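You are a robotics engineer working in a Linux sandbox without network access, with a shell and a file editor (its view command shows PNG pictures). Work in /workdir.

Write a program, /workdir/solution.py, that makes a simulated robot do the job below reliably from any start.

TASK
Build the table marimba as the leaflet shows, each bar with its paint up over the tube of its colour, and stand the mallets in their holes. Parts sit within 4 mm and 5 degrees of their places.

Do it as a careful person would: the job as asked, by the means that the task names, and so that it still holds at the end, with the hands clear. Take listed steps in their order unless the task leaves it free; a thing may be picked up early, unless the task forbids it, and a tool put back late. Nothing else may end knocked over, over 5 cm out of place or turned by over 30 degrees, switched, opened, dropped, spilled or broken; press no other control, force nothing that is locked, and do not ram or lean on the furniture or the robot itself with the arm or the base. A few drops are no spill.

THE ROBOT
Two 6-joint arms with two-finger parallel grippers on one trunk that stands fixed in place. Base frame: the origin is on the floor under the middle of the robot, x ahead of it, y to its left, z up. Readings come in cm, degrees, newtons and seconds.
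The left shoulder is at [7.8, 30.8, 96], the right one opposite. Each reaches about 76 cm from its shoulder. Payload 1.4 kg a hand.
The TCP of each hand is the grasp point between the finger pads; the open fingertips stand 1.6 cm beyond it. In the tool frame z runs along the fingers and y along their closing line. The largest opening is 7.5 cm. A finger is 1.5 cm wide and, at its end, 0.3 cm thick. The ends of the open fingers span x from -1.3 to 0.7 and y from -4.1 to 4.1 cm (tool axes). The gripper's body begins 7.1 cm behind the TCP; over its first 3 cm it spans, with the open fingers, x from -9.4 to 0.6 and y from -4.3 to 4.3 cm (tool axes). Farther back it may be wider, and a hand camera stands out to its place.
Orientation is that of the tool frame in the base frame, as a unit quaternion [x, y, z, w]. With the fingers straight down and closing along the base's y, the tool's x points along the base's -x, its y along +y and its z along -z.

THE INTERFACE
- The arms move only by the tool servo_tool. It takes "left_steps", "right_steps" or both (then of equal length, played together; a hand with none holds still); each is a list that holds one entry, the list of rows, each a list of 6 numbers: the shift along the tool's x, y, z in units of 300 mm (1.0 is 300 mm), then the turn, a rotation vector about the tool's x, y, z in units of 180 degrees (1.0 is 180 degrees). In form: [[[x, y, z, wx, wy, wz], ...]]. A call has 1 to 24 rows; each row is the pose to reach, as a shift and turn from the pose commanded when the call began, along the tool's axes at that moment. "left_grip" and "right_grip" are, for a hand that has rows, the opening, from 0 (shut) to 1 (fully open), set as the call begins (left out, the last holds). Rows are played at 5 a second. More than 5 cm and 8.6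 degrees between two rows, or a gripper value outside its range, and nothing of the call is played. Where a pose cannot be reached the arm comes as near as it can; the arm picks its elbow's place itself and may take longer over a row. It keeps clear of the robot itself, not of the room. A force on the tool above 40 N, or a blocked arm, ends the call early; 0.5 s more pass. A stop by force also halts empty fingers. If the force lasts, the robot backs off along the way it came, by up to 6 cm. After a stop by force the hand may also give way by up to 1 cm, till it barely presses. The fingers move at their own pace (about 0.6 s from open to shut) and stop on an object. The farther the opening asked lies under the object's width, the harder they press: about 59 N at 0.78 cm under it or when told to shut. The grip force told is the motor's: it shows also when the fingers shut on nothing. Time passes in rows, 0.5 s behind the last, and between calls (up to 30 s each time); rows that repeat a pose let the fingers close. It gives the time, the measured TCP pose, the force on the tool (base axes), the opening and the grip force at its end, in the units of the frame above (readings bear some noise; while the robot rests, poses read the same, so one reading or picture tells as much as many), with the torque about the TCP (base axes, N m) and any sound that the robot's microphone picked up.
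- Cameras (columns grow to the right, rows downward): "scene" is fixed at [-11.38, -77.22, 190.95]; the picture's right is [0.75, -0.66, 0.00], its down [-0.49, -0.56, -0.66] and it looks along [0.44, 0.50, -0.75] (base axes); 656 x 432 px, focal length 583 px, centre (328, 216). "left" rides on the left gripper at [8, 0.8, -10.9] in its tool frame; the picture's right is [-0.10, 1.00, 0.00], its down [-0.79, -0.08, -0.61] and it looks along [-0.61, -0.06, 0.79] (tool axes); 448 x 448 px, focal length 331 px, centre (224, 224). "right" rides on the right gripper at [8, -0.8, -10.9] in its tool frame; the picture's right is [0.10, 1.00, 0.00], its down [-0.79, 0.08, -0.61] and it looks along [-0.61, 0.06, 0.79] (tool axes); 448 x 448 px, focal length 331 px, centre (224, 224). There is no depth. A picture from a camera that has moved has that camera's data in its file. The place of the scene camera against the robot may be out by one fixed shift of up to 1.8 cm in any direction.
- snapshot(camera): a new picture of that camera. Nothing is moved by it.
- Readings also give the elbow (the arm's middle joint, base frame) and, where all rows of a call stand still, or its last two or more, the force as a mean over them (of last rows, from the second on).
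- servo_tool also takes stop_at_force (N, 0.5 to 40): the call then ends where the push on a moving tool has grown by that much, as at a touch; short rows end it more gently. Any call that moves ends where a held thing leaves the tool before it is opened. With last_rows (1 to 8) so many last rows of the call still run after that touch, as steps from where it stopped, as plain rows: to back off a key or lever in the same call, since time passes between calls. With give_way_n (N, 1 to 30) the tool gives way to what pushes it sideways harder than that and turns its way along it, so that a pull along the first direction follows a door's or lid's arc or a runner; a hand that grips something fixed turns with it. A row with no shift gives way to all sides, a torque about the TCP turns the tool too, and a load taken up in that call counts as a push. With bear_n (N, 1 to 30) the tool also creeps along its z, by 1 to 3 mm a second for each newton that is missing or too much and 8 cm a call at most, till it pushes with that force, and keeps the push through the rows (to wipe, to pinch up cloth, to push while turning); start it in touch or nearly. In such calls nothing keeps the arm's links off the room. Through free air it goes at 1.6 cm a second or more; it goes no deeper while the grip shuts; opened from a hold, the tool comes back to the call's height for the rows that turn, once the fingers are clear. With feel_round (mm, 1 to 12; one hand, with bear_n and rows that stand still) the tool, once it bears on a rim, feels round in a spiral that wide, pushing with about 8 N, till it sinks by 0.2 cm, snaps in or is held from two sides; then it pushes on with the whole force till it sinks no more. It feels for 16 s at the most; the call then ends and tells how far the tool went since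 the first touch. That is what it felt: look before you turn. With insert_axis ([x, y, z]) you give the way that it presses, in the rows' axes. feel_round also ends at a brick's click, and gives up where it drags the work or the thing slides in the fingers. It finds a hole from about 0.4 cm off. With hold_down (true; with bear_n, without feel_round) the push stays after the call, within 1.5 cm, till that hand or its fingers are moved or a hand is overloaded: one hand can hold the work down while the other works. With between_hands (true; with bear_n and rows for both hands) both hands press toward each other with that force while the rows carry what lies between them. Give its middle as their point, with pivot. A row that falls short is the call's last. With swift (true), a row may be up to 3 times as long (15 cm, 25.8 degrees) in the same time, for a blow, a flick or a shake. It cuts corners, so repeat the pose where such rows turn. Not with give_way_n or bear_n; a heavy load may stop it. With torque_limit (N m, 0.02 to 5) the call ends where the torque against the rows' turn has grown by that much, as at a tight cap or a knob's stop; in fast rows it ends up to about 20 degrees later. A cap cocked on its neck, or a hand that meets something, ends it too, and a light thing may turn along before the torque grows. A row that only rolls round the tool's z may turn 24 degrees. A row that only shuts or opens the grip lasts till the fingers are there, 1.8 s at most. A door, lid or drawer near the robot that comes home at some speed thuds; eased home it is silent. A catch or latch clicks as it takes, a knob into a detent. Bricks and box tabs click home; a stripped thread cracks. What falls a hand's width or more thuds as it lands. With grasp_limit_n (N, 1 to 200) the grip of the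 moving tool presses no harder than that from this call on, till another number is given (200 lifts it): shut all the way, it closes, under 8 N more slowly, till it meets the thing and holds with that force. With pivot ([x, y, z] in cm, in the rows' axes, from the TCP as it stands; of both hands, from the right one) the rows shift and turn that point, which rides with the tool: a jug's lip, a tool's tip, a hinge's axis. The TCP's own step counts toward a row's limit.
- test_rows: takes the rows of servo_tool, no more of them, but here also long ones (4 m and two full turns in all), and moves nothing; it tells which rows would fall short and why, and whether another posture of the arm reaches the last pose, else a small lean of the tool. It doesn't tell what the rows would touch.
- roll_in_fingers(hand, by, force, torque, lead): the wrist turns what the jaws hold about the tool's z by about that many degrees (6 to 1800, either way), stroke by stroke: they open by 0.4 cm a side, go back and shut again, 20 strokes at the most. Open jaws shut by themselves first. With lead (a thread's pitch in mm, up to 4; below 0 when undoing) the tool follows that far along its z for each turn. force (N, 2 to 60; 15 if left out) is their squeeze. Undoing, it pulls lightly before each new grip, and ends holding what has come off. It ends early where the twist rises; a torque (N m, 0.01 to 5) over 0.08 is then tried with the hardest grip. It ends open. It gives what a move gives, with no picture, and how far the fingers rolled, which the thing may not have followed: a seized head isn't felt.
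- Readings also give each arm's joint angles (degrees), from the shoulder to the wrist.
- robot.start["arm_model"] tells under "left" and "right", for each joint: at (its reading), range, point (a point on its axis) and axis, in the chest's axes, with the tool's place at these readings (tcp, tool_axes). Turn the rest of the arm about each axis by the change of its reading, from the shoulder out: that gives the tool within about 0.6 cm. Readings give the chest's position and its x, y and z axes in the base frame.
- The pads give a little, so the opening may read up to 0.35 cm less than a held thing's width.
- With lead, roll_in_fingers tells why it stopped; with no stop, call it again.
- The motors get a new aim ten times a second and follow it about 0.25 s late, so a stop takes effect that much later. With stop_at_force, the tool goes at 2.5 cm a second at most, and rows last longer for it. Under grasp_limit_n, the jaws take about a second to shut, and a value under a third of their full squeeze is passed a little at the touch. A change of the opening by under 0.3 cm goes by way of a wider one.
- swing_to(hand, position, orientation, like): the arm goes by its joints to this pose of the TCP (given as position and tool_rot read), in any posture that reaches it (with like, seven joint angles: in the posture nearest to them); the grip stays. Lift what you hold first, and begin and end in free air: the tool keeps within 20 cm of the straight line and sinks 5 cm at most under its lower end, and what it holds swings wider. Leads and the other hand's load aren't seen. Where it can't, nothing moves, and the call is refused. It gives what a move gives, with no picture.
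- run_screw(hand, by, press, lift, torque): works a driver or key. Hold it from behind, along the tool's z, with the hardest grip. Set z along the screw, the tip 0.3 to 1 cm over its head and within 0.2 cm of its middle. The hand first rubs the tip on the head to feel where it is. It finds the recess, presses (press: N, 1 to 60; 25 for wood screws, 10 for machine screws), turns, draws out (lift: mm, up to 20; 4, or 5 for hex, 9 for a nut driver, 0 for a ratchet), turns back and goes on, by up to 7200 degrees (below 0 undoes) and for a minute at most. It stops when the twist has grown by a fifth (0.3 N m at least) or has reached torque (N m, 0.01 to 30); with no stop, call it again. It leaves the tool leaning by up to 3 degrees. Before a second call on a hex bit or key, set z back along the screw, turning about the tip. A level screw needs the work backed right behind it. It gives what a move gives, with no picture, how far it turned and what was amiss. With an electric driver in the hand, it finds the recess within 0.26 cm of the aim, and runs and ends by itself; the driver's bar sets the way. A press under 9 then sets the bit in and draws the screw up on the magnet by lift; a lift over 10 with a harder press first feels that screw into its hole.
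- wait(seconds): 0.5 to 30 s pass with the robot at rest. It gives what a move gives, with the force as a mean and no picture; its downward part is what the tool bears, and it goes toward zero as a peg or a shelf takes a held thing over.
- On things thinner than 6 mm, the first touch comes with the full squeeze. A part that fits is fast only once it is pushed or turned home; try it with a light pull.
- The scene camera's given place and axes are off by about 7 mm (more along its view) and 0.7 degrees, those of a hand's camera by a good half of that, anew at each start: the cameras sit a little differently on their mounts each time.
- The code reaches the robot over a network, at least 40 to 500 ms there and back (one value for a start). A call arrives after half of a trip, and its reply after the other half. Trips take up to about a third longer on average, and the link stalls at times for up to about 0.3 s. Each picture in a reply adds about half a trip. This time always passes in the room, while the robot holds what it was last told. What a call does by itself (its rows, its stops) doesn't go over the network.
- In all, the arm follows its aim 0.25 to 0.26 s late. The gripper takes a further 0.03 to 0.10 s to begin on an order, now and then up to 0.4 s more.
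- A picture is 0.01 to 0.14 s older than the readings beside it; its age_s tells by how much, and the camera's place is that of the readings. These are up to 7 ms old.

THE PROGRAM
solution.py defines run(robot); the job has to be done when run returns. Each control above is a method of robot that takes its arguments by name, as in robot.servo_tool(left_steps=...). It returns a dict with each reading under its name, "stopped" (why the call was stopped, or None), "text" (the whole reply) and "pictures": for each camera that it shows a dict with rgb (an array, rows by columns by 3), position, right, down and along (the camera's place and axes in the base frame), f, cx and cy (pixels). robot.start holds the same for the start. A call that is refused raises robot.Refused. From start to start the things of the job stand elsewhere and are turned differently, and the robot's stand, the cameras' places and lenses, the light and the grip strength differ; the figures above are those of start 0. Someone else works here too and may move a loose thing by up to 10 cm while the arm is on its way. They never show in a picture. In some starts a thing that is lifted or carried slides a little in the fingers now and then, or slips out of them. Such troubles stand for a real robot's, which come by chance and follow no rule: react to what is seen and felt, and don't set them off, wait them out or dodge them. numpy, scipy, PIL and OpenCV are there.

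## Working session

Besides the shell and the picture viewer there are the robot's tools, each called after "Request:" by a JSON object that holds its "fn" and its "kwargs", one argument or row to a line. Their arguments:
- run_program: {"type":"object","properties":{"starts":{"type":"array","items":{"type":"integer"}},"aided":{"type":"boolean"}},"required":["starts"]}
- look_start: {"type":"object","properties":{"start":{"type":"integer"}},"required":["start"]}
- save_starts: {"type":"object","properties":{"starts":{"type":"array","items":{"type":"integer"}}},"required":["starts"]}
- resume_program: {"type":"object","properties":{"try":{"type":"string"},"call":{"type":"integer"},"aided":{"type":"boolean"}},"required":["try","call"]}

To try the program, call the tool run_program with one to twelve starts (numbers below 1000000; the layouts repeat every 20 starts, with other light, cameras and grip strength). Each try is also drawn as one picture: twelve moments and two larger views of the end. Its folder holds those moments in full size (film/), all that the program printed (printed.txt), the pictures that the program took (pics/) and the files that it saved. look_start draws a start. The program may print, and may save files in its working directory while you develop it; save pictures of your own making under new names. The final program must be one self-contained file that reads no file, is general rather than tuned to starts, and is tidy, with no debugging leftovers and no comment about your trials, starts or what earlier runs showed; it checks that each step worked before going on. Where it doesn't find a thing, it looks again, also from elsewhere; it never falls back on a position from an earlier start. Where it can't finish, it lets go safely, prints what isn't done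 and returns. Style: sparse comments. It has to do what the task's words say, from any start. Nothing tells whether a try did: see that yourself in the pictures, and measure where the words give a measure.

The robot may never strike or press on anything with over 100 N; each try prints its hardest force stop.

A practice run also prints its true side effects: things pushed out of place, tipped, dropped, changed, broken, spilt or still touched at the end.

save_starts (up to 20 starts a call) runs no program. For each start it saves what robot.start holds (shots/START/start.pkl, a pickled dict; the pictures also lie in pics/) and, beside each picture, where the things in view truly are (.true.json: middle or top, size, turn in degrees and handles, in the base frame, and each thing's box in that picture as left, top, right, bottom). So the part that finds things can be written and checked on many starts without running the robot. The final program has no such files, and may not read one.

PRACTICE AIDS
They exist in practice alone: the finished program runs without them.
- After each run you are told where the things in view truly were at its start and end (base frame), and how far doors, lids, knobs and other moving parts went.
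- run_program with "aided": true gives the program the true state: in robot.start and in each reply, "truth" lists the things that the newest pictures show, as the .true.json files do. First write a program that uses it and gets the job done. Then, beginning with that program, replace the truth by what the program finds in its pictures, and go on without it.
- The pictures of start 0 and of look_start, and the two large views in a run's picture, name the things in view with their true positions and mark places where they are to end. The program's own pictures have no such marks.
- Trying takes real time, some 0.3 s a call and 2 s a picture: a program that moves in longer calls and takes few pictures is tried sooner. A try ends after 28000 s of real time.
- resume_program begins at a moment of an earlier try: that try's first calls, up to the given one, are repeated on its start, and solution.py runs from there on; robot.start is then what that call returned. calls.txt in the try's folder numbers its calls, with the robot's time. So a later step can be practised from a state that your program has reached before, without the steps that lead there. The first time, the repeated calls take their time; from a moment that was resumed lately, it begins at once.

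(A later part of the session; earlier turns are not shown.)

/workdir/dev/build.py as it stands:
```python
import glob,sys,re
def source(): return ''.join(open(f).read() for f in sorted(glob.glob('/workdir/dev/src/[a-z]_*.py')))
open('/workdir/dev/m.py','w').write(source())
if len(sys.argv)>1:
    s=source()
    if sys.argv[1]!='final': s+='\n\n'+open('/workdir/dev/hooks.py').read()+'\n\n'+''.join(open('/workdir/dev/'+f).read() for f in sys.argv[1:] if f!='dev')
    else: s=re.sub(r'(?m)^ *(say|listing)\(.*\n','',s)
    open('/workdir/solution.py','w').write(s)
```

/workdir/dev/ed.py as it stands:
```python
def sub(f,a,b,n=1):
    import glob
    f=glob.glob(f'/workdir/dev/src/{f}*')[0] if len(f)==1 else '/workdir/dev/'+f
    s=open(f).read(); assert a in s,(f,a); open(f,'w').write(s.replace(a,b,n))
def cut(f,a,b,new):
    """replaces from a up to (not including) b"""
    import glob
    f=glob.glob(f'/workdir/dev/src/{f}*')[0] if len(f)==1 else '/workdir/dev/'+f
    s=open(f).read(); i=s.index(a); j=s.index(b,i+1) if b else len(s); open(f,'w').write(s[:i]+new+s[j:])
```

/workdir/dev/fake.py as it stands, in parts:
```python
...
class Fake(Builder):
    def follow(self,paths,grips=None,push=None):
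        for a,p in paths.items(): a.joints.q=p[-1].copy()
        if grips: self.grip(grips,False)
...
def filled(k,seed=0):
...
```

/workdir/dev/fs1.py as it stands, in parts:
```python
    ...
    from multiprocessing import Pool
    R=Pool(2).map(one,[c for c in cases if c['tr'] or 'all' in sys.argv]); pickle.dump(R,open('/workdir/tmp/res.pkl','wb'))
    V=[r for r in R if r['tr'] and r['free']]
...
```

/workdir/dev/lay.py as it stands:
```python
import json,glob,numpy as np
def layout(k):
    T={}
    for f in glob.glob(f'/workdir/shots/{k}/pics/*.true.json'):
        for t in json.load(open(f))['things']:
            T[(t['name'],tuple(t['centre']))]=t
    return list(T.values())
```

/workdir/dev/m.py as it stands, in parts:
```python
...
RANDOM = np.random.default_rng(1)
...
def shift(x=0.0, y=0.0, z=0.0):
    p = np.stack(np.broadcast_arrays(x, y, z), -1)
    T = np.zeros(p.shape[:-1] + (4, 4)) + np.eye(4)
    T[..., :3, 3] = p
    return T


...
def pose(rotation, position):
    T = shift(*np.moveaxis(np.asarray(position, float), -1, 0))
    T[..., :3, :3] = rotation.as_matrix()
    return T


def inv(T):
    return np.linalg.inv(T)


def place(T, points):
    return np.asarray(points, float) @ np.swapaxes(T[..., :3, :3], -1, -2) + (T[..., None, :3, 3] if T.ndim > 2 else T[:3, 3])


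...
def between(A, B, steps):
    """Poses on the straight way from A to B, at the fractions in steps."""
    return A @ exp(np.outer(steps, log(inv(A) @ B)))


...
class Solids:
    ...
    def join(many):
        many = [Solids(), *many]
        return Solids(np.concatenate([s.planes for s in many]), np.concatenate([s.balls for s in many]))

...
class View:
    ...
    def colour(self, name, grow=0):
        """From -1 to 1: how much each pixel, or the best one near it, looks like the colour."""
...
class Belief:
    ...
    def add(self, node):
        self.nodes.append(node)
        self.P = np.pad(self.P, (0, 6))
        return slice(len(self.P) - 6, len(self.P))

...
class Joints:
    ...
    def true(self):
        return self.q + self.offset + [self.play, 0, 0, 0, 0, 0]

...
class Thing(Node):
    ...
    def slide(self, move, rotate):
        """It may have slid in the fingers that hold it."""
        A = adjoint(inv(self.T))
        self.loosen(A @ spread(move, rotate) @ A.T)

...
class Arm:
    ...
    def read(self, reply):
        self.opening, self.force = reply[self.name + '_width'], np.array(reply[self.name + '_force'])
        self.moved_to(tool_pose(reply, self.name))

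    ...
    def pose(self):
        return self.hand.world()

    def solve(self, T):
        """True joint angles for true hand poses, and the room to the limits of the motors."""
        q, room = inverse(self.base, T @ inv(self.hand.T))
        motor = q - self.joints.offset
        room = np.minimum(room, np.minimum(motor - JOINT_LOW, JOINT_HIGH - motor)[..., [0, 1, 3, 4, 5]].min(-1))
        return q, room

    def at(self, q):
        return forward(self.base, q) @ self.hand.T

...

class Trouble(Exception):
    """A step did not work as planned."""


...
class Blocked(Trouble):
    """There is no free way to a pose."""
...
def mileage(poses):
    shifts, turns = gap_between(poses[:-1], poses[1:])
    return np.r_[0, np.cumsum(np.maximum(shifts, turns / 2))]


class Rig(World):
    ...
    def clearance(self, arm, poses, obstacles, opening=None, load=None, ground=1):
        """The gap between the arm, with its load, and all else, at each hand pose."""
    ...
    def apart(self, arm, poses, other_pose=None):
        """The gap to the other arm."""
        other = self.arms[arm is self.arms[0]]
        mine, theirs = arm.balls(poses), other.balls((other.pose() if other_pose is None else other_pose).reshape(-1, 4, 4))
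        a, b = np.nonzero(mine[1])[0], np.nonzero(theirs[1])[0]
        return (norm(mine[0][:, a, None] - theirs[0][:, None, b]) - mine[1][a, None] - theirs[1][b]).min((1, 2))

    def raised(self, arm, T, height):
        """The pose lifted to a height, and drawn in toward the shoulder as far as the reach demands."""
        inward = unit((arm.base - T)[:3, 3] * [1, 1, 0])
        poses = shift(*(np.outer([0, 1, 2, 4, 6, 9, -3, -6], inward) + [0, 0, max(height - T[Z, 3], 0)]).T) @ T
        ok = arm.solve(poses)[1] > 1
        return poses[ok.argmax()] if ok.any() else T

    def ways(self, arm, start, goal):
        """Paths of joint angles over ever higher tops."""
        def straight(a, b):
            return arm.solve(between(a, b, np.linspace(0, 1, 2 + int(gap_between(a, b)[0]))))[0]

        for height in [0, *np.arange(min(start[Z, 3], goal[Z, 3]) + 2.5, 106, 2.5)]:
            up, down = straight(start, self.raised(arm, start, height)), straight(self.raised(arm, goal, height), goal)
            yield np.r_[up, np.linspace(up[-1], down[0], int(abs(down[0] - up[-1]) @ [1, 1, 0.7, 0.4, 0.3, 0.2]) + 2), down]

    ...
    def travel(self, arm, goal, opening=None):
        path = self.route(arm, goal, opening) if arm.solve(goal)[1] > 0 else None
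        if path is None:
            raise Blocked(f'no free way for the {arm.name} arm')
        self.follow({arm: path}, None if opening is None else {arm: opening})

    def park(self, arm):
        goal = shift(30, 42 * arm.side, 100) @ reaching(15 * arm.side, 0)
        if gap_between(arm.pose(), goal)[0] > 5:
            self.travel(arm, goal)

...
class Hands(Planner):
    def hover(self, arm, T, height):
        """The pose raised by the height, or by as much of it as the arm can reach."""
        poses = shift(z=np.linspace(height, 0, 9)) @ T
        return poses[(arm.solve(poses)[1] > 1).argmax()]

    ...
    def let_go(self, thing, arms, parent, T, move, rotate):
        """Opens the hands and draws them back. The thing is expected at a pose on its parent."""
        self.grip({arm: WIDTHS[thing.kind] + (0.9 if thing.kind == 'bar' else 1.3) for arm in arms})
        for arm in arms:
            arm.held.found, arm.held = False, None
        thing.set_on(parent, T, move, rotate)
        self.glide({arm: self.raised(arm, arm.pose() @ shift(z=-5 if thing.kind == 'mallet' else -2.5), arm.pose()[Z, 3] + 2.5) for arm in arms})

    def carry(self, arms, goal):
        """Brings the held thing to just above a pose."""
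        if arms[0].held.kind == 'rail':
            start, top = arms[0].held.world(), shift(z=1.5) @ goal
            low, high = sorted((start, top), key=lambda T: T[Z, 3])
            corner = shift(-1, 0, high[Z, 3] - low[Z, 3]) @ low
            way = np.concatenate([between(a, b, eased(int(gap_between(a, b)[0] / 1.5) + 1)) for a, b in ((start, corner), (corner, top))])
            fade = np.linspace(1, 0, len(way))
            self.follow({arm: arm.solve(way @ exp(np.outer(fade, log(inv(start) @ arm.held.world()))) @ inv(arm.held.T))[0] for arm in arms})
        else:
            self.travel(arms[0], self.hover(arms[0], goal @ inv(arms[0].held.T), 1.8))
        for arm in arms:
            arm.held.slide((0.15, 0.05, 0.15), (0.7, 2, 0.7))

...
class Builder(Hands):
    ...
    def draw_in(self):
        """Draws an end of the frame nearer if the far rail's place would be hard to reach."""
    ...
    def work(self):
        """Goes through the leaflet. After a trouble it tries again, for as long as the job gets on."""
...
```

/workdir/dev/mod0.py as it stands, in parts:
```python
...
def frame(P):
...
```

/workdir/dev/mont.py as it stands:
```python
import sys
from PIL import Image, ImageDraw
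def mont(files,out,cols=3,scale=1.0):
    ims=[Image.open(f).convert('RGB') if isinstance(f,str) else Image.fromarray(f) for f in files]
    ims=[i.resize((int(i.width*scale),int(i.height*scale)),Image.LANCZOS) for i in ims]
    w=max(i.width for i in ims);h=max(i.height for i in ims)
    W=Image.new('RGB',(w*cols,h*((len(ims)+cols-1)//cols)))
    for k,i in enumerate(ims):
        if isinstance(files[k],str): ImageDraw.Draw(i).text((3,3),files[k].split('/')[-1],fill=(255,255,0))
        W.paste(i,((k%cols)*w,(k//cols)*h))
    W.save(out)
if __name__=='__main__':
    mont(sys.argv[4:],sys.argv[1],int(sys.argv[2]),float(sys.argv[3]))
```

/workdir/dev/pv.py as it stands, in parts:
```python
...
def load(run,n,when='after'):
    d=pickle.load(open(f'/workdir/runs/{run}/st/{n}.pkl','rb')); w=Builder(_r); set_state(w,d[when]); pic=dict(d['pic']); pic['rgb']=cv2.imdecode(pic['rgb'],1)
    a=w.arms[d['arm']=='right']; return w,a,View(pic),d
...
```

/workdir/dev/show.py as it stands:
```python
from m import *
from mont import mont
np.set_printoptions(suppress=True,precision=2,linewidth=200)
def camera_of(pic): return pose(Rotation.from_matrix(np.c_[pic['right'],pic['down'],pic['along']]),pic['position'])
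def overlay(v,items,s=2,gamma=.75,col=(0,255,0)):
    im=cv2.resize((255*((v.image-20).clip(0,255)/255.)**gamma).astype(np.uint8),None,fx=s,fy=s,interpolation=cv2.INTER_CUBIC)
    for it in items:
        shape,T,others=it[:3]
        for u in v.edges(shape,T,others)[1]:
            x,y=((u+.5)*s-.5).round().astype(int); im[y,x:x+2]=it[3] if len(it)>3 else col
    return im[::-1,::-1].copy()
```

```bash
cd /workdir/dev; cat pv.py; cat off.py | head -40; cat sm.py
```

```text
"""pv.py RUN n n n [-r]: overlays of logged pictures (-r: digest again with the current code)"""
import sys,pickle,time,glob
exec(open('/workdir/dev/m.py').read()); exec(open('/workdir/dev/hooks.py').read()); DEV['offline']=True
from mont import mont
from show import overlay
class R: pass
_r=R(); _r.start=pickle.load(open('/workdir/shots/0/start.pkl','rb'))
import builtins
def say(*a): print(*a)
def load(run,n,when='after'):
    d=pickle.load(open(f'/workdir/runs/{run}/st/{n}.pkl','rb')); w=Builder(_r); set_state(w,d[when]); pic=dict(d['pic']); pic['rgb']=cv2.imdecode(pic['rgb'],1)
    a=w.arms[d['arm']=='right']; return w,a,View(pic),d
def picture(run,n,redo=False,s=2):
    w,a,v,d=load(run,n,'before' if redo else 'after')
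    if redo:
        t0=time.time(); seen=w.digest(a,v,[w.things[i] for i in d['wanted']]); print(n,f'{time.time()-t0:.1f}s',fits_text(w,v,seen))
    else: seen=[(w.things+w.rail_ends)[i] for i in d['seen']]; a.fingers_seen=99; w.find_fingers(a,v)
    eye=inv(a.camera.world())
    im=overlay(v,[(t.shape,eye@t.world(),w.blinds(a,v,t),(0,255,0) if t in seen else (255,0,255)) for t in w.known()],s)
    cv2.putText(im,f'{run} {n}',(5,20),0,.6,(255,255,0),1); return im
if __name__=='__main__':
    redo='-r' in sys.argv; s=1 if '-s' in sys.argv else 2; ims=[]
    for x in sys.argv[1:]:
        if '_start' in x: run=x
        elif x[0]!='-': ims.append(picture(run,int(x),redo,s))
    mont(ims,'/workdir/tmp/a.png',4 if s==1 else 2,1)
exec(open('/workdir/dev/pv.py').read().split("if __name__")[0])
from lay import layout
def world_of(k,cls=None):
    w=(cls or Hands)(_r); w.table.T=shift(z=74.3); n={'rail':0,'mallet':0}
    L=layout(k); fy=[t for t in L if t['name']=='marimba frame'][0]['centre'][1]
    for t in L:
        nm=t['name']; x,y,_=t['centre']; yaw=t.get('yaw',t.get('turn',t.get('yaw_deg')))
        if nm=='marimba frame': w.frame.set_on(w.table,shift(x,y)@turn(Z,yaw+90),0,0)
        elif nm=='pin rail': w.rails[n['rail']].set_on(w.table,shift(x,y)@turn(Z,yaw+90),0,0); n['rail']+=1
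        elif nm=='marimba mallet':
            T=shift(x,y)@turn(Z,yaw+(90 if y>fy else -90)); i=n['mallet']; n['mallet']+=1
            w.mallets[i].set_on(w.table,T@ON_REST,0,0); w.rests[i].set_on(w.table,T,0,0)
        elif 'tube' in nm: w.tubes[PAINTS.index(nm.split('-')[0])].set_on(w.table,shift(x,y),0,0)
        elif 'tipped' in nm: w.bars[PAINTS.index(nm.split('-')[0])].set_on(w.table,shift(x,y)@turn(Z,yaw+90),0,0)
    return w
if __name__=='__main__':
    print(layout(0)[0].keys())
    for k in range(20):
        w=world_of(k)
        for t in w.tubes: t.set_on(w.frame,seat_of('tube',t.number).pose,0,0)
        out=[]
        for r in sorted([r for r in w.rails if r.found],key=lambda r:r.T[0,3]):
            out.append([(round(float(p.score),2),round(180-lean_of(p.hold))) for p in w.pin_plan(r,w.frame.world()@seat_of('rail',0).pose)])
        print(k,w.frame.T[:2,3],round(yaw_of(w.frame.T)),out,'green/orange x',[round(w.bars[i].T[0,3]) for i in (3,1)],len(w.missing()))
import sys,glob,re
for d in sorted(glob.glob(f'/workdir/runs/{sys.argv[1]}*')):
    o=[]
    for l in open(d+'/log.txt'):
        m=re.match(r'\[(\d+) t=\d+\] +(\S+) ?(.*)',l)
        if not m:
            if 'Error' in l: o.append(l.strip())
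            continue
        c,k,r=m.groups()
        if k in ('FIT_IN','SET_DOWN','DRAG'): o.append({'FIT_IN':'+','SET_DOWN':'>','DRAG':'~'}[k]+r[:3])
        elif k=='hover' and r.startswith('1.0'): o[-1]+="'"
        elif k=='WIGGLE': o[-1]+='w'
        elif k=='RELOOK': o[-1]+='r'
        elif k=='DROP': o[-1]+='D'
        elif k=='GIVEUP': o.append('GIVEUP'+r.split(']')[0])
        elif k=='TROUBLE' and 'on purpose' in r: pass
        elif k=='TROUBLE': o.append(f'!{c}({r.split("[")[0].strip()})')
        elif k=='>>' and 'stops so far' not in r: o.append(f'>>{c}({r[:60]})')
    print(d.split('/')[-1],' '.join(o))
```

```bash
cd /workdir/dev; cp -r src bak/src_023; cat > e_.py <<'EOF'
from ed import *
cut('g','    def ways(self','    def park(self','''    def ways(self, arm, stops):
        """Paths of joint angles over ever higher tops: with a load first straight through the stops, else in a swing."""
        def straight(*poses):
            return np.concatenate([arm.solve(between(a, b, np.linspace(0, 1, 2 + int(mileage(np.array([a, b]))[1]))))[0]
                                   for a, b in zip(poses, poses[1:])])

        start, goal = stops[0], stops[-1]
        heights = [0, *np.arange(min(start[Z, 3], goal[Z, 3]) + 2.5, 106, 2.5)]
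        for height in heights if arm.held else []:
            yield straight(start, *(self.raised(arm, T, height) for T in stops), goal)
        for height in heights:
            up, down = straight(start, self.raised(arm, start, height)), straight(self.raised(arm, goal, height), goal)
            yield np.r_[up, np.linspace(up[-1], down[0], int(abs(down[0] - up[-1]) @ [1, 1, 0.7, 0.4, 0.3, 0.2]) + 2), down]

    def lack(self, arm, path, obstacles, opening):
        """The room that the arm lacks at each point of a path. Near the ends it may be as close to things as it is there."""
        poses = arm.at(path)
        way, (x, _, z) = mileage(poses), poses[:, :3, 3].T
        gaps, room = self.clearance(arm, poses, obstacles, opening, arm.held), arm.solve(poses)[1]
        wanted = np.minimum(gaps[0] + 0.3 * np.maximum(way - 3, 0), gaps[-1] + 0.3 * np.maximum(way[-1] - way - 3, 0)).clip(None, GAP)
        lacks = (wanted - gaps, 2 - self.apart(arm, poses), min(room[0], room[-1], 1) - 0.5 - room, z - 114,
                 x - max(x[0], x[-1], self.frame.T[X, 3]) - 3, min(x[0], x[-1], self.frame.T[X, 3] - 18 if arm.held else 25) - x - 1)
        return np.max(lacks, 0).clip(0)

    def skim(self, arm, path, obstacles):
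        """The path lowered as far as the things under it allow, so that a load has not far to fall."""
        poses = arm.at(path)
        free, lowest = np.arange(1, len(path) - 1), poses[:, Z, 3].copy()
        while len(free):
            lower = shift(z=lowest[free] - 0.6 - poses[free, Z, 3]) @ poses[free]
            gaps = np.minimum(self.clearance(arm, lower, obstacles, load=arm.held), self.apart(arm, lower))
            free = free[(gaps > GAP - 0.3) & (arm.solve(lower)[1] > 1)]
            lowest[free] -= 0.6
        level = mileage(shift(z=-poses[:, Z, 3]) @ poses)
        heights = np.minimum((lowest - 2.5 * abs(level[:, None] - level)).max(1), poses[:, Z, 3])
        return arm.solve(shift(z=heights - poses[:, Z, 3]) @ poses)[0]

    def route(self, arm, stops, opening=None):
        """A path of joint angles that keeps clear of everything, or None. The best plain path is bent till it does."""
        obstacles = self.obstacles()
        judge = partial(self.lack, arm, obstacles=obstacles, opening=max(arm.opening, opening or 0))
        best, lack = None, np.array([np.inf])
        for path in self.ways(arm, stops):
            best, lack = min((best, lack), (path, judge(path)), key=lambda p: (p[1] ** 2).sum())
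            if lack.max() < 0.15:
                break
        t = np.linspace(0, 1, len(best))
        for _ in range(250):
            if lack.max() < 0.15:
                break
            worst, width = np.clip(RANDOM.choice(t, p=lack / lack.sum()), 0.03, 0.97), RANDOM.uniform(0.15, 0.7)
            bump = np.interp(t, [max(worst - width, 0), worst, min(worst + width, 1)], [0, 1, 0])
            path = best + np.outer(bump, RANDOM.normal(size=6) * [3, 4, 6, 6, 5, 8] * RANDOM.uniform(0.3, 1.3))
            best, lack = min((best, lack), (path, judge(path)), key=lambda p: (p[1] ** 2).sum())
        if lack.max() < 0.9:
            return self.skim(arm, best, obstacles) if arm.held else best

    def travel(self, arm, goal, opening=None, via=()):
        path = self.route(arm, [arm.pose(), *via, goal], opening) if arm.solve(goal)[1] > 0 else None
        if path is None:
            raise Blocked(f'no free way for the {arm.name} arm')
        way = mileage(arm.at(path))
        speed = np.minimum(np.minimum(way, way[-1] - way) / 1.6 + 1.3, 2.4 if arm.held else 3.2)
        time = np.r_[0, np.cumsum(np.diff(way) / speed[1:] + 1e-9)]
        moments = np.linspace(0, time[-1], int(time[-1]) + 2)[1:]
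        self.follow({arm: np.array([np.interp(moments, time, q) for q in path.T]).T}, None if opening is None else {arm: opening})

''')
sub('g','''class Trouble(Exception):''','''GAP = 2.2  # what a travelling arm keeps from all else


class Trouble(Exception):''')
sub('h','''            self.travel(arms[0], self.hover(arms[0], goal @ inv(arms[0].held.T), 1.8))
''','''            top = self.hover(arms[0], goal @ inv(arms[0].held.T), 1.8)
            over_shelf = arms[0].held.kind == 'tube' and top[Z, 3] > arms[0].pose()[Z, 3] + 6
            self.travel(arms[0], top, via=[shift(*-11 * self.frame.T[:3, X]) @ top] * int(over_shelf))
''')
EOF
python e_.py; python build.py; cat > t_c2.py <<'EOF'
exec(open('/workdir/dev/fake.py').read().split("if __name__=='__main__':\n    for k")[0])
STAT=[]
_tr=Rig.travel
def tr(w,arm,goal,opening=None,via=()):
    if not arm.held: return _tr(w,arm,goal,opening,via)
    fo=w.follow; t0=time.time()
    def f(paths,grips=None,push=None):
        p=arm.at(np.r_[[arm.joints.true()],paths[arm]]); L=p@arm.held.T
        low=place(L,arm.held.shape.skin)[...,Z].min(1)-74.3
        dense=np.concatenate([between(a,b,np.linspace(0,1,4)) for a,b in zip(p,p[1:])])
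        g=w.clearance(arm,dense,w.obstacles(),None,arm.held)
        STAT.append((arm.held.kind,len(low),(low>8).sum(),low.max()))
        if '-v' in sys.argv: print(f'{arm.held.name:12} {time.time()-t0:.1f}s minx {L[:,X,3].min():.0f}/{L[0,X,3]:.0f} gap {g[8:-8].min() if len(g)>16 else 9:.1f} h',' '.join('%.0f'%x for x in low))
        fo(paths,grips)
    w.follow=f
    try: _tr(w,arm,goal,opening,via)
    finally: del w.follow
Rig.travel=tr
for k in [int(x) for x in sys.argv[1:] if x[0]!='-']:
    w=filled(k); w.draw_in()
    try: w.work()
    except Trouble as e: print(e)
for kind in('tube','bar','mallet'):
    s=np.array([x[1:] for x in STAT if x[0]==kind]); print(kind,len(s),s.mean(0),s.max(0))
EOF
python t_c2.py 0 -v
```

```text
orange tube  0.3s minx 44/44 gap 1.7 h 2 2 4 4 5 6 6 6 7 9 11 13 13 13 12 12 11
green tube   0.4s minx 43/43 gap 1.5 h 2 2 2 2 3 5 7 10 10 10 10 10 8 5 3 3 4 5 6 6 6 6 6 6 6 8 10 13 13 13 13 12 11
red tube     0.3s minx 45/45 gap 1.6 h 2 3 3 3 3 3 3 4 4 4 3 6 8 10 12 13 13 13 14 13 11
yellow tube  0.5s minx 44/44 gap 1.3 h 2 2 2 2 3 3 3 4 5 6 6 6 6 6 6 6 6 6 6 6 5 5 5 7 9 11 13 13 13 14 13 11
teal tube    0.3s minx 39/39 gap 1.6 h 2 2 4 4 5 6 6 6 6 6 6 6 6 6 7 9 11 13 13 13 14 13 11
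blue tube    0.5s minx 39/39 gap 1.5 h 2 2 2 4 5 6 5 5 6 6 6 6 6 6 6 6 6 6 6 9 11 13 13 13 14 13 11
yellow bar   0.4s minx 47/51 gap 1.7 h 2 2 2 2 2 2 2 3 3 3 3 4 7 9 11 13 15 15 15 17 17 17 17 17 17 17 17 17 17
purple bar   0.3s minx 46/57 gap 1.4 h 2 4 6 8 6 4 2 2 2 2 2 2 2 2 2 2 2 2 2 2 2 2 2 2 2 2 2 2 2 2 3 2
red bar      0.4s minx 61/61 gap 1.7 h 2 2 3 5 6 8 9 10 12 14 15 15 15 15 17 17 17 17 17
green bar    0.4s minx 64/68 gap 1.4 h 2 2 2 4 6 8 10 12 14 15 16 17 17 17 17 17 17 17 17 17 17
white bar    0.1s minx 44/57 gap 1.8 h 2 3 3 5 6 6 6 6 6 6 4 3 2
blue bar     0.0s minx 44/61 gap 1.9 h 2 2 3 3 3 3 3 3 3 2
orange bar   0.8s minx 48/68 gap 1.7 h 2 2 2 2 2 2 2 3 3 3 4 6 8 11 13 15 15 15 17 17 17 17 17 17 17 17 17 17 15 12 10 8 6 3 2 2 2
orange bar   0.5s minx 48/48 gap 1.8 h 2 4 6 9 10 10 13 15 17 17 17 17 17 17 17 17 17 17 17 17 17 17 17 17
white bar    0.3s minx 44/44 gap 1.5 h 2 4 6 9 11 13 14 15 15 17 17 17 17 17 17 17 17
blue bar     0.5s minx 44/44 gap 1.8 h 2 3 3 3 3 3 3 3 4 6 8 11 13 15 15 17 17 17 17 17 17 17 17
teal bar     0.4s minx 47/50 gap 1.6 h 2 4 5 3 2 2 3 5 7 9 10 12 14 16 16 17 17 17 17 17 17 17 17 17 17
purple bar   0.1s minx 46/46 gap 1.7 h 2 3 4 6 6 5 5 5 5 5 4 2 2 3 5 6 6 6 6 3 2
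purple bar   1.4s minx 46/50 gap 1.8 h 2 4 2 4 3 4 6 8 10 12 14 16 16 16 17 17 17 17 17 17 17 17 17 17 17 17
mallet       0.6s minx 38/38 gap 1.8 h 3 4 4 4 5 4 2 2 2 2 2 2 2 3 5 7 9 11 12 14 16 17 17 17 18 18 18 17 17 16 14 13
mallet       0.1s minx 38/38 gap 1.8 h 3 4 4 4 4 2 4 3 2
mallet       1.3s minx 44/44 gap 1.6 h 2 4 2 2 2 5 7 7 8 10 10 9 9 10 11 12 13 14 15 16 16 17 17 17 17 18 18 16 16 17 15 13
tube 6 [25.5   8.83 13.3 ] [33.   13.   13.51]
bar 13 [22.85 11.38 13.72] [37.  21.  17.5]
mallet 3 [24.33 13.33 13.17] [32.   24.   17.63]
```

```bash
cd /workdir/dev; cat > e_.py <<'EOF'
from ed import *
cut('g','    def ways(self','    def lack(self','''    def ways(self, arm, stops, swing):
        """Paths of joint angles through the stops over ever higher tops, in straight lines or in one swing."""
        def straight(*poses):
            return np.concatenate([arm.solve(between(a, b, np.linspace(0, 1, 2 + int(mileage(np.array([a, b]))[1]))))[0]
                                   for a, b in zip(poses, poses[1:])])

        start, goal = stops[0], stops[-1]
        for height in [0, *np.arange(min(start[Z, 3], goal[Z, 3]) + 2.5, 106, 2.5)]:
            tops = [self.raised(arm, T, height) for T in stops]
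            up, down = straight(start, tops[0]), straight(tops[-1], goal)
            steps = int(abs(down[0] - up[-1]) @ [1, 1, 0.7, 0.4, 0.3, 0.2]) + 2
            yield np.r_[up, np.linspace(up[-1], down[0], steps) if swing else straight(*tops), down]

''')
cut('g','    def route(self','        t = np.linspace(0, 1, len(best))','''    def low_route(self, arm, goal, obstacles):
        """Of the free ways in straight lines, the one that keeps the load lowest, or None."""
        def risk(path):
            poses = arm.at(path)
            return np.diff(mileage(poses)) @ (poses[1:, Z, 3] - poses[:, Z, 3].min() + 2)

        start, paths = arm.pose(), []
        for via in [[]] + [[shift(-back) @ T] for T in between(start, goal, [0.35, 0.7, 1]) for back in (5, 11)]:
            free = (p for p in self.ways(arm, [start, *via, goal], False) if self.lack(arm, p, obstacles, arm.opening).max() < 0.15)
            paths += [self.skim(arm, path, obstacles) for path in itertools.islice(free, 1)]
        return min(paths, key=risk, default=None)

    def route(self, arm, goal, opening):
        """A path of joint angles to the goal that keeps clear of everything, or None. The best plain path is bent till it does."""
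        obstacles = self.obstacles()
        best, lack = self.low_route(arm, goal, obstacles) if arm.held else None, np.array([np.inf])
        if best is not None:
            return best
        judge = partial(self.lack, arm, obstacles=obstacles, opening=max(arm.opening, opening or 0))
        for path in self.ways(arm, [arm.pose(), goal], True):
            best, lack = min((best, lack), (path, judge(path)), key=lambda p: (p[1] ** 2).sum())
            if lack.max() < 0.15:
                break
''')
sub('g','opening=None, via=()):','opening=None):')
sub('g','self.route(arm, [arm.pose(), *via, goal], opening)','self.route(arm, goal, opening)')
cut('h','            top = self.hover(arms[0], goal @','        for arm in arms:\n            arm.held.slide((0.15','''            self.travel(arms[0], self.hover(arms[0], goal @ inv(arms[0].held.T), 1.8))
''')
sub('t_c2.py',',via=()','');sub('t_c2.py',',via)',')',2)
EOF
python e_.py; python build.py; python t_c2.py 0 -v
```

```text
orange tube  1.4s minx 44/44 gap 1.6 h 2 2 4 4 5 5 6 6 8 10 12 13 13 13 12 12 11
green tube   2.1s minx 43/43 gap 1.4 h 2 2 2 2 3 5 7 9 10 10 10 10 8 6 3 3 4 4 5 6 6 7 9 12 13 13 13 13 12 12 11
red tube     1.6s minx 45/45 gap 1.6 h 2 3 3 3 3 3 4 4 4 5 3 6 8 10 12 13 13 13 14 13 11
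yellow tube  2.0s minx 44/44 gap 1.7 h 2 2 2 2 2 3 4 4 4 5 6 6 6 6 6 6 6 7 9 11 13 13 13 14 14 14 13 11
teal tube    1.7s minx 39/39 gap 1.7 h 2 2 4 4 5 6 6 6 6 6 6 6 6 7 9 11 13 13 13 14 13 11
blue tube    2.6s minx 39/39 gap 1.6 h 2 2 2 4 4 5 5 5 6 6 6 6 6 6 6 6 9 11 13 13 13 14 14 13 11
yellow bar   3.5s minx 47/51 gap 1.3 h 2 2 2 2 2 3 3 3 3 3 4 4 4 4 5 7 9 11 13 13 14 16 17 17 17 17 17 17 17 17
purple bar   1.7s minx 46/57 gap 1.4 h 2 4 6 8 6 4 2 2 2 2 2 2 2 2 2 2 2 2 2 2 2 2 2 2 2 2 2 2 2 2 3 2
red bar      2.5s minx 52/61 gap 1.5 h 2 2 2 3 4 4 3 4 6 8 10 13 15 15 15 16 17 17 17 17
green bar    2.7s minx 64/68 gap 1.4 h 2 2 2 4 6 8 10 12 14 15 16 17 17 17 17 17 17 17 17 17 17
white bar    0.9s minx 43/57 gap 1.9 h 2 3 3 3 3 3 3 3 3 3 3 2
blue bar     0.7s minx 44/61 gap 1.9 h 2 2 3 3 3 3 3 3 3 2
orange bar   4.6s minx 48/68 gap 1.5 h 2 2 2 2 2 3 3 3 3 3 3 5 7 9 12 14 15 15 15 17 17 17 17 17 17 16 14 13 11 9 6 4 3 2 2 2 2
orange bar   3.5s minx 48/48 gap 1.5 h 2 2 2 2 5 6 8 10 12 14 16 17 17 17 17 17 17 17 17 17 17 17 17
white bar    1.9s minx 44/44 gap 1.7 h 2 3 3 3 3 6 8 10 12 14 15 17 17 17 17 17 17 17
blue bar     2.7s minx 44/44 gap 1.8 h 2 3 3 3 3 3 3 3 4 6 8 11 13 15 15 17 17 17 17 17 17 17 17
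teal bar     2.8s minx 47/50 gap 1.4 h 2 4 5 3 2 3 3 2 3 6 8 10 12 14 16 16 17 17 17 17 17 17 17 17 17
purple bar   1.4s minx 46/46 gap 1.7 h 2 3 4 6 6 5 5 5 5 5 4 2 2 3 5 6 6 6 6 3 2
purple bar   2.9s minx 46/50 gap 1.8 h 2 4 2 4 4 5 7 9 12 14 16 16 16 17 17 17 17 17 17 17 17 17 17 17 17
mallet       3.6s minx 38/38 gap 1.6 h 3 4 4 4 5 4 5 4 2 2 2 2 2 2 2 2 2 2 4 6 8 10 12 15 16 17 18 18 17 16 14 13
mallet       0.8s minx 38/38 gap 1.8 h 3 4 4 4 4 2 4 3 2
mallet       4.3s minx 44/44 gap 1.5 h 2 4 4 2 2 2 2 2 2 2 2 2 2 3 3 2 2 2 2 3 2 3 4 5 5 4 6 8 10 13 14 15 15 15 13
tube 6 [24.   9.5 13.3] [31.   14.   13.51]
bar 13 [22.85 10.08 13.49] [37.  18.  17.5]
mallet 3 [25.33  6.67 12.33] [35.   12.   17.52]
```

```bash
cd /workdir/dev; sed -i 's/for back in (5, 11)\]/for back in (5, 11, 17)]/' src/g_motion.py; python build.py; cat > crop.py <<'EOF'
exec(open('/workdir/dev/pv.py').read().split("if __name__")[0])
R=pickle.load(open('/workdir/tmp/res.pkl','rb'))
V=[r for r in R if r['tr'] and r['free'] and 'tube' in r['name']]
seen=set(); ims=[]
for r in sorted(V,key=lambda r:r['dist']):
    key=(r['run'],r['name'],r['tr']['tilt']//20)
    if key in seen: continue
    seen.add(key)
    d=pickle.load(open(f"/workdir/runs/{r['run']}/st/{r['n']}.pkl",'rb')); im=cv2.imdecode(d['pic']['rgb'],1)[...,::-1]
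    h=int(331*5.5/r['dist']); x,y=r['px'].astype(int); im=np.pad(im,((200,200),(200,200),(0,0)))
    c=cv2.resize(np.ascontiguousarray(im[y+200-h:y+200+h,x+200-h:x+200+h]),(220,220),interpolation=cv2.INTER_CUBIC)
    cv2.putText(c,f"{r['run'][9:]} {r['n']} {r['name'][:6]} {r['tr']['tilt']} {'ok' if r['ok'] else 'MISS'}",(2,14),0,.45,(0,255,255),1); ims.append((r['name'],c))
ims=[c for _,c in sorted(ims,key=lambda x:x[0])]; print(len(ims))
ims+=[ims[0]*0]*(-len(ims)%7)
cv2.imwrite('/workdir/tmp/a.png',np.vstack([np.hstack(ims[i:i+7]) for i in range(0,len(ims),7)]))
EOF
python crop.py
```

```text
43
```

View /workdir/tmp/a.png

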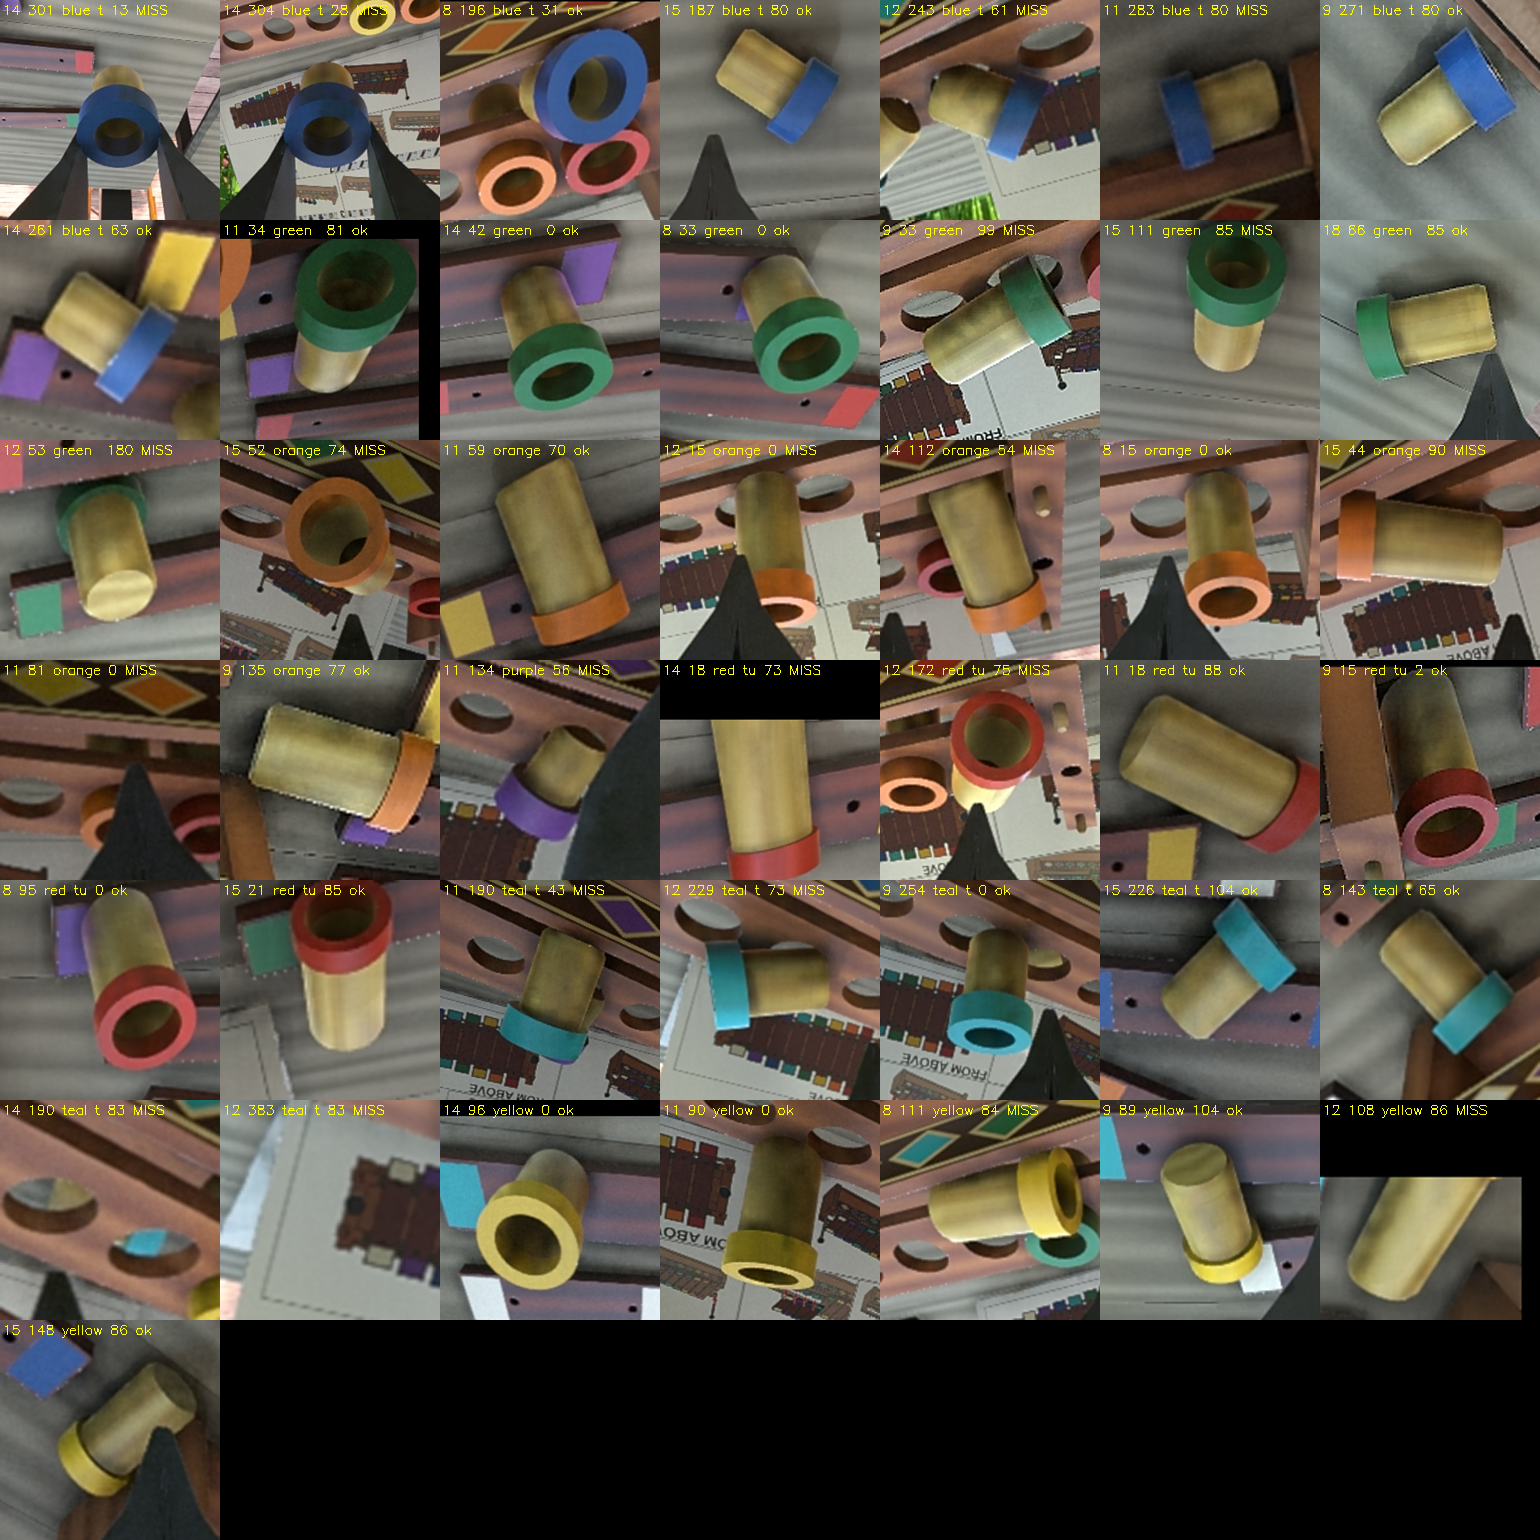

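```bash
cd /workdir/dev; cat > crop2.py <<'EOF'
exec(open('/workdir/dev/pv.py').read().split("if __name__")[0])
R=pickle.load(open('/workdir/tmp/res.pkl','rb'))
V=[r for r in R if r['tr'] and r['free'] and 'tube' in r['name']]
seen=set(); ims=[]
for r in sorted(V,key=lambda r:r['dist']):
    key=(r['run'],r['name'],r['tr']['tilt']//20)
    if key in seen: continue
    seen.add(key)
    w,a,v,d=load(r['run'],r['n']); v.tint=w.tints[a.name]; im=(v.image-20).clip(0,255)[...,::-1]
    p,b=v.colour(r['name'].split()[0]),v.colour('bamboo')
    g=im.mean(-1,keepdims=True)*.35+np.zeros(3); im=g+np.dstack([0*p,(b+1)/2*150,(p+1)/2*200]); im=im.clip(0,255).astype(np.uint8)
    h=int(331*5.5/r['dist']); x,y=r['px'].astype(int); im=np.pad(im,((200,200),(200,200),(0,0)))
    c=cv2.resize(np.ascontiguousarray(im[y+200-h:y+200+h,x+200-h:x+200+h]),(180,180),interpolation=cv2.INTER_CUBIC)
    cv2.putText(c,f"{r['run'][9:]} {r['n']} {r['name'][:6]}",(2,14),0,.45,(255,255,255),1); ims.append((r['name'],c))
ims=[c for _,c in sorted(ims,key=lambda x:x[0])][:42]
cv2.imwrite('/workdir/tmp/a.png',np.vstack([np.hstack(ims[i:i+7]) for i in range(0,len(ims),7)]))
EOF
python crop2.py
```

```text
(no output)
```

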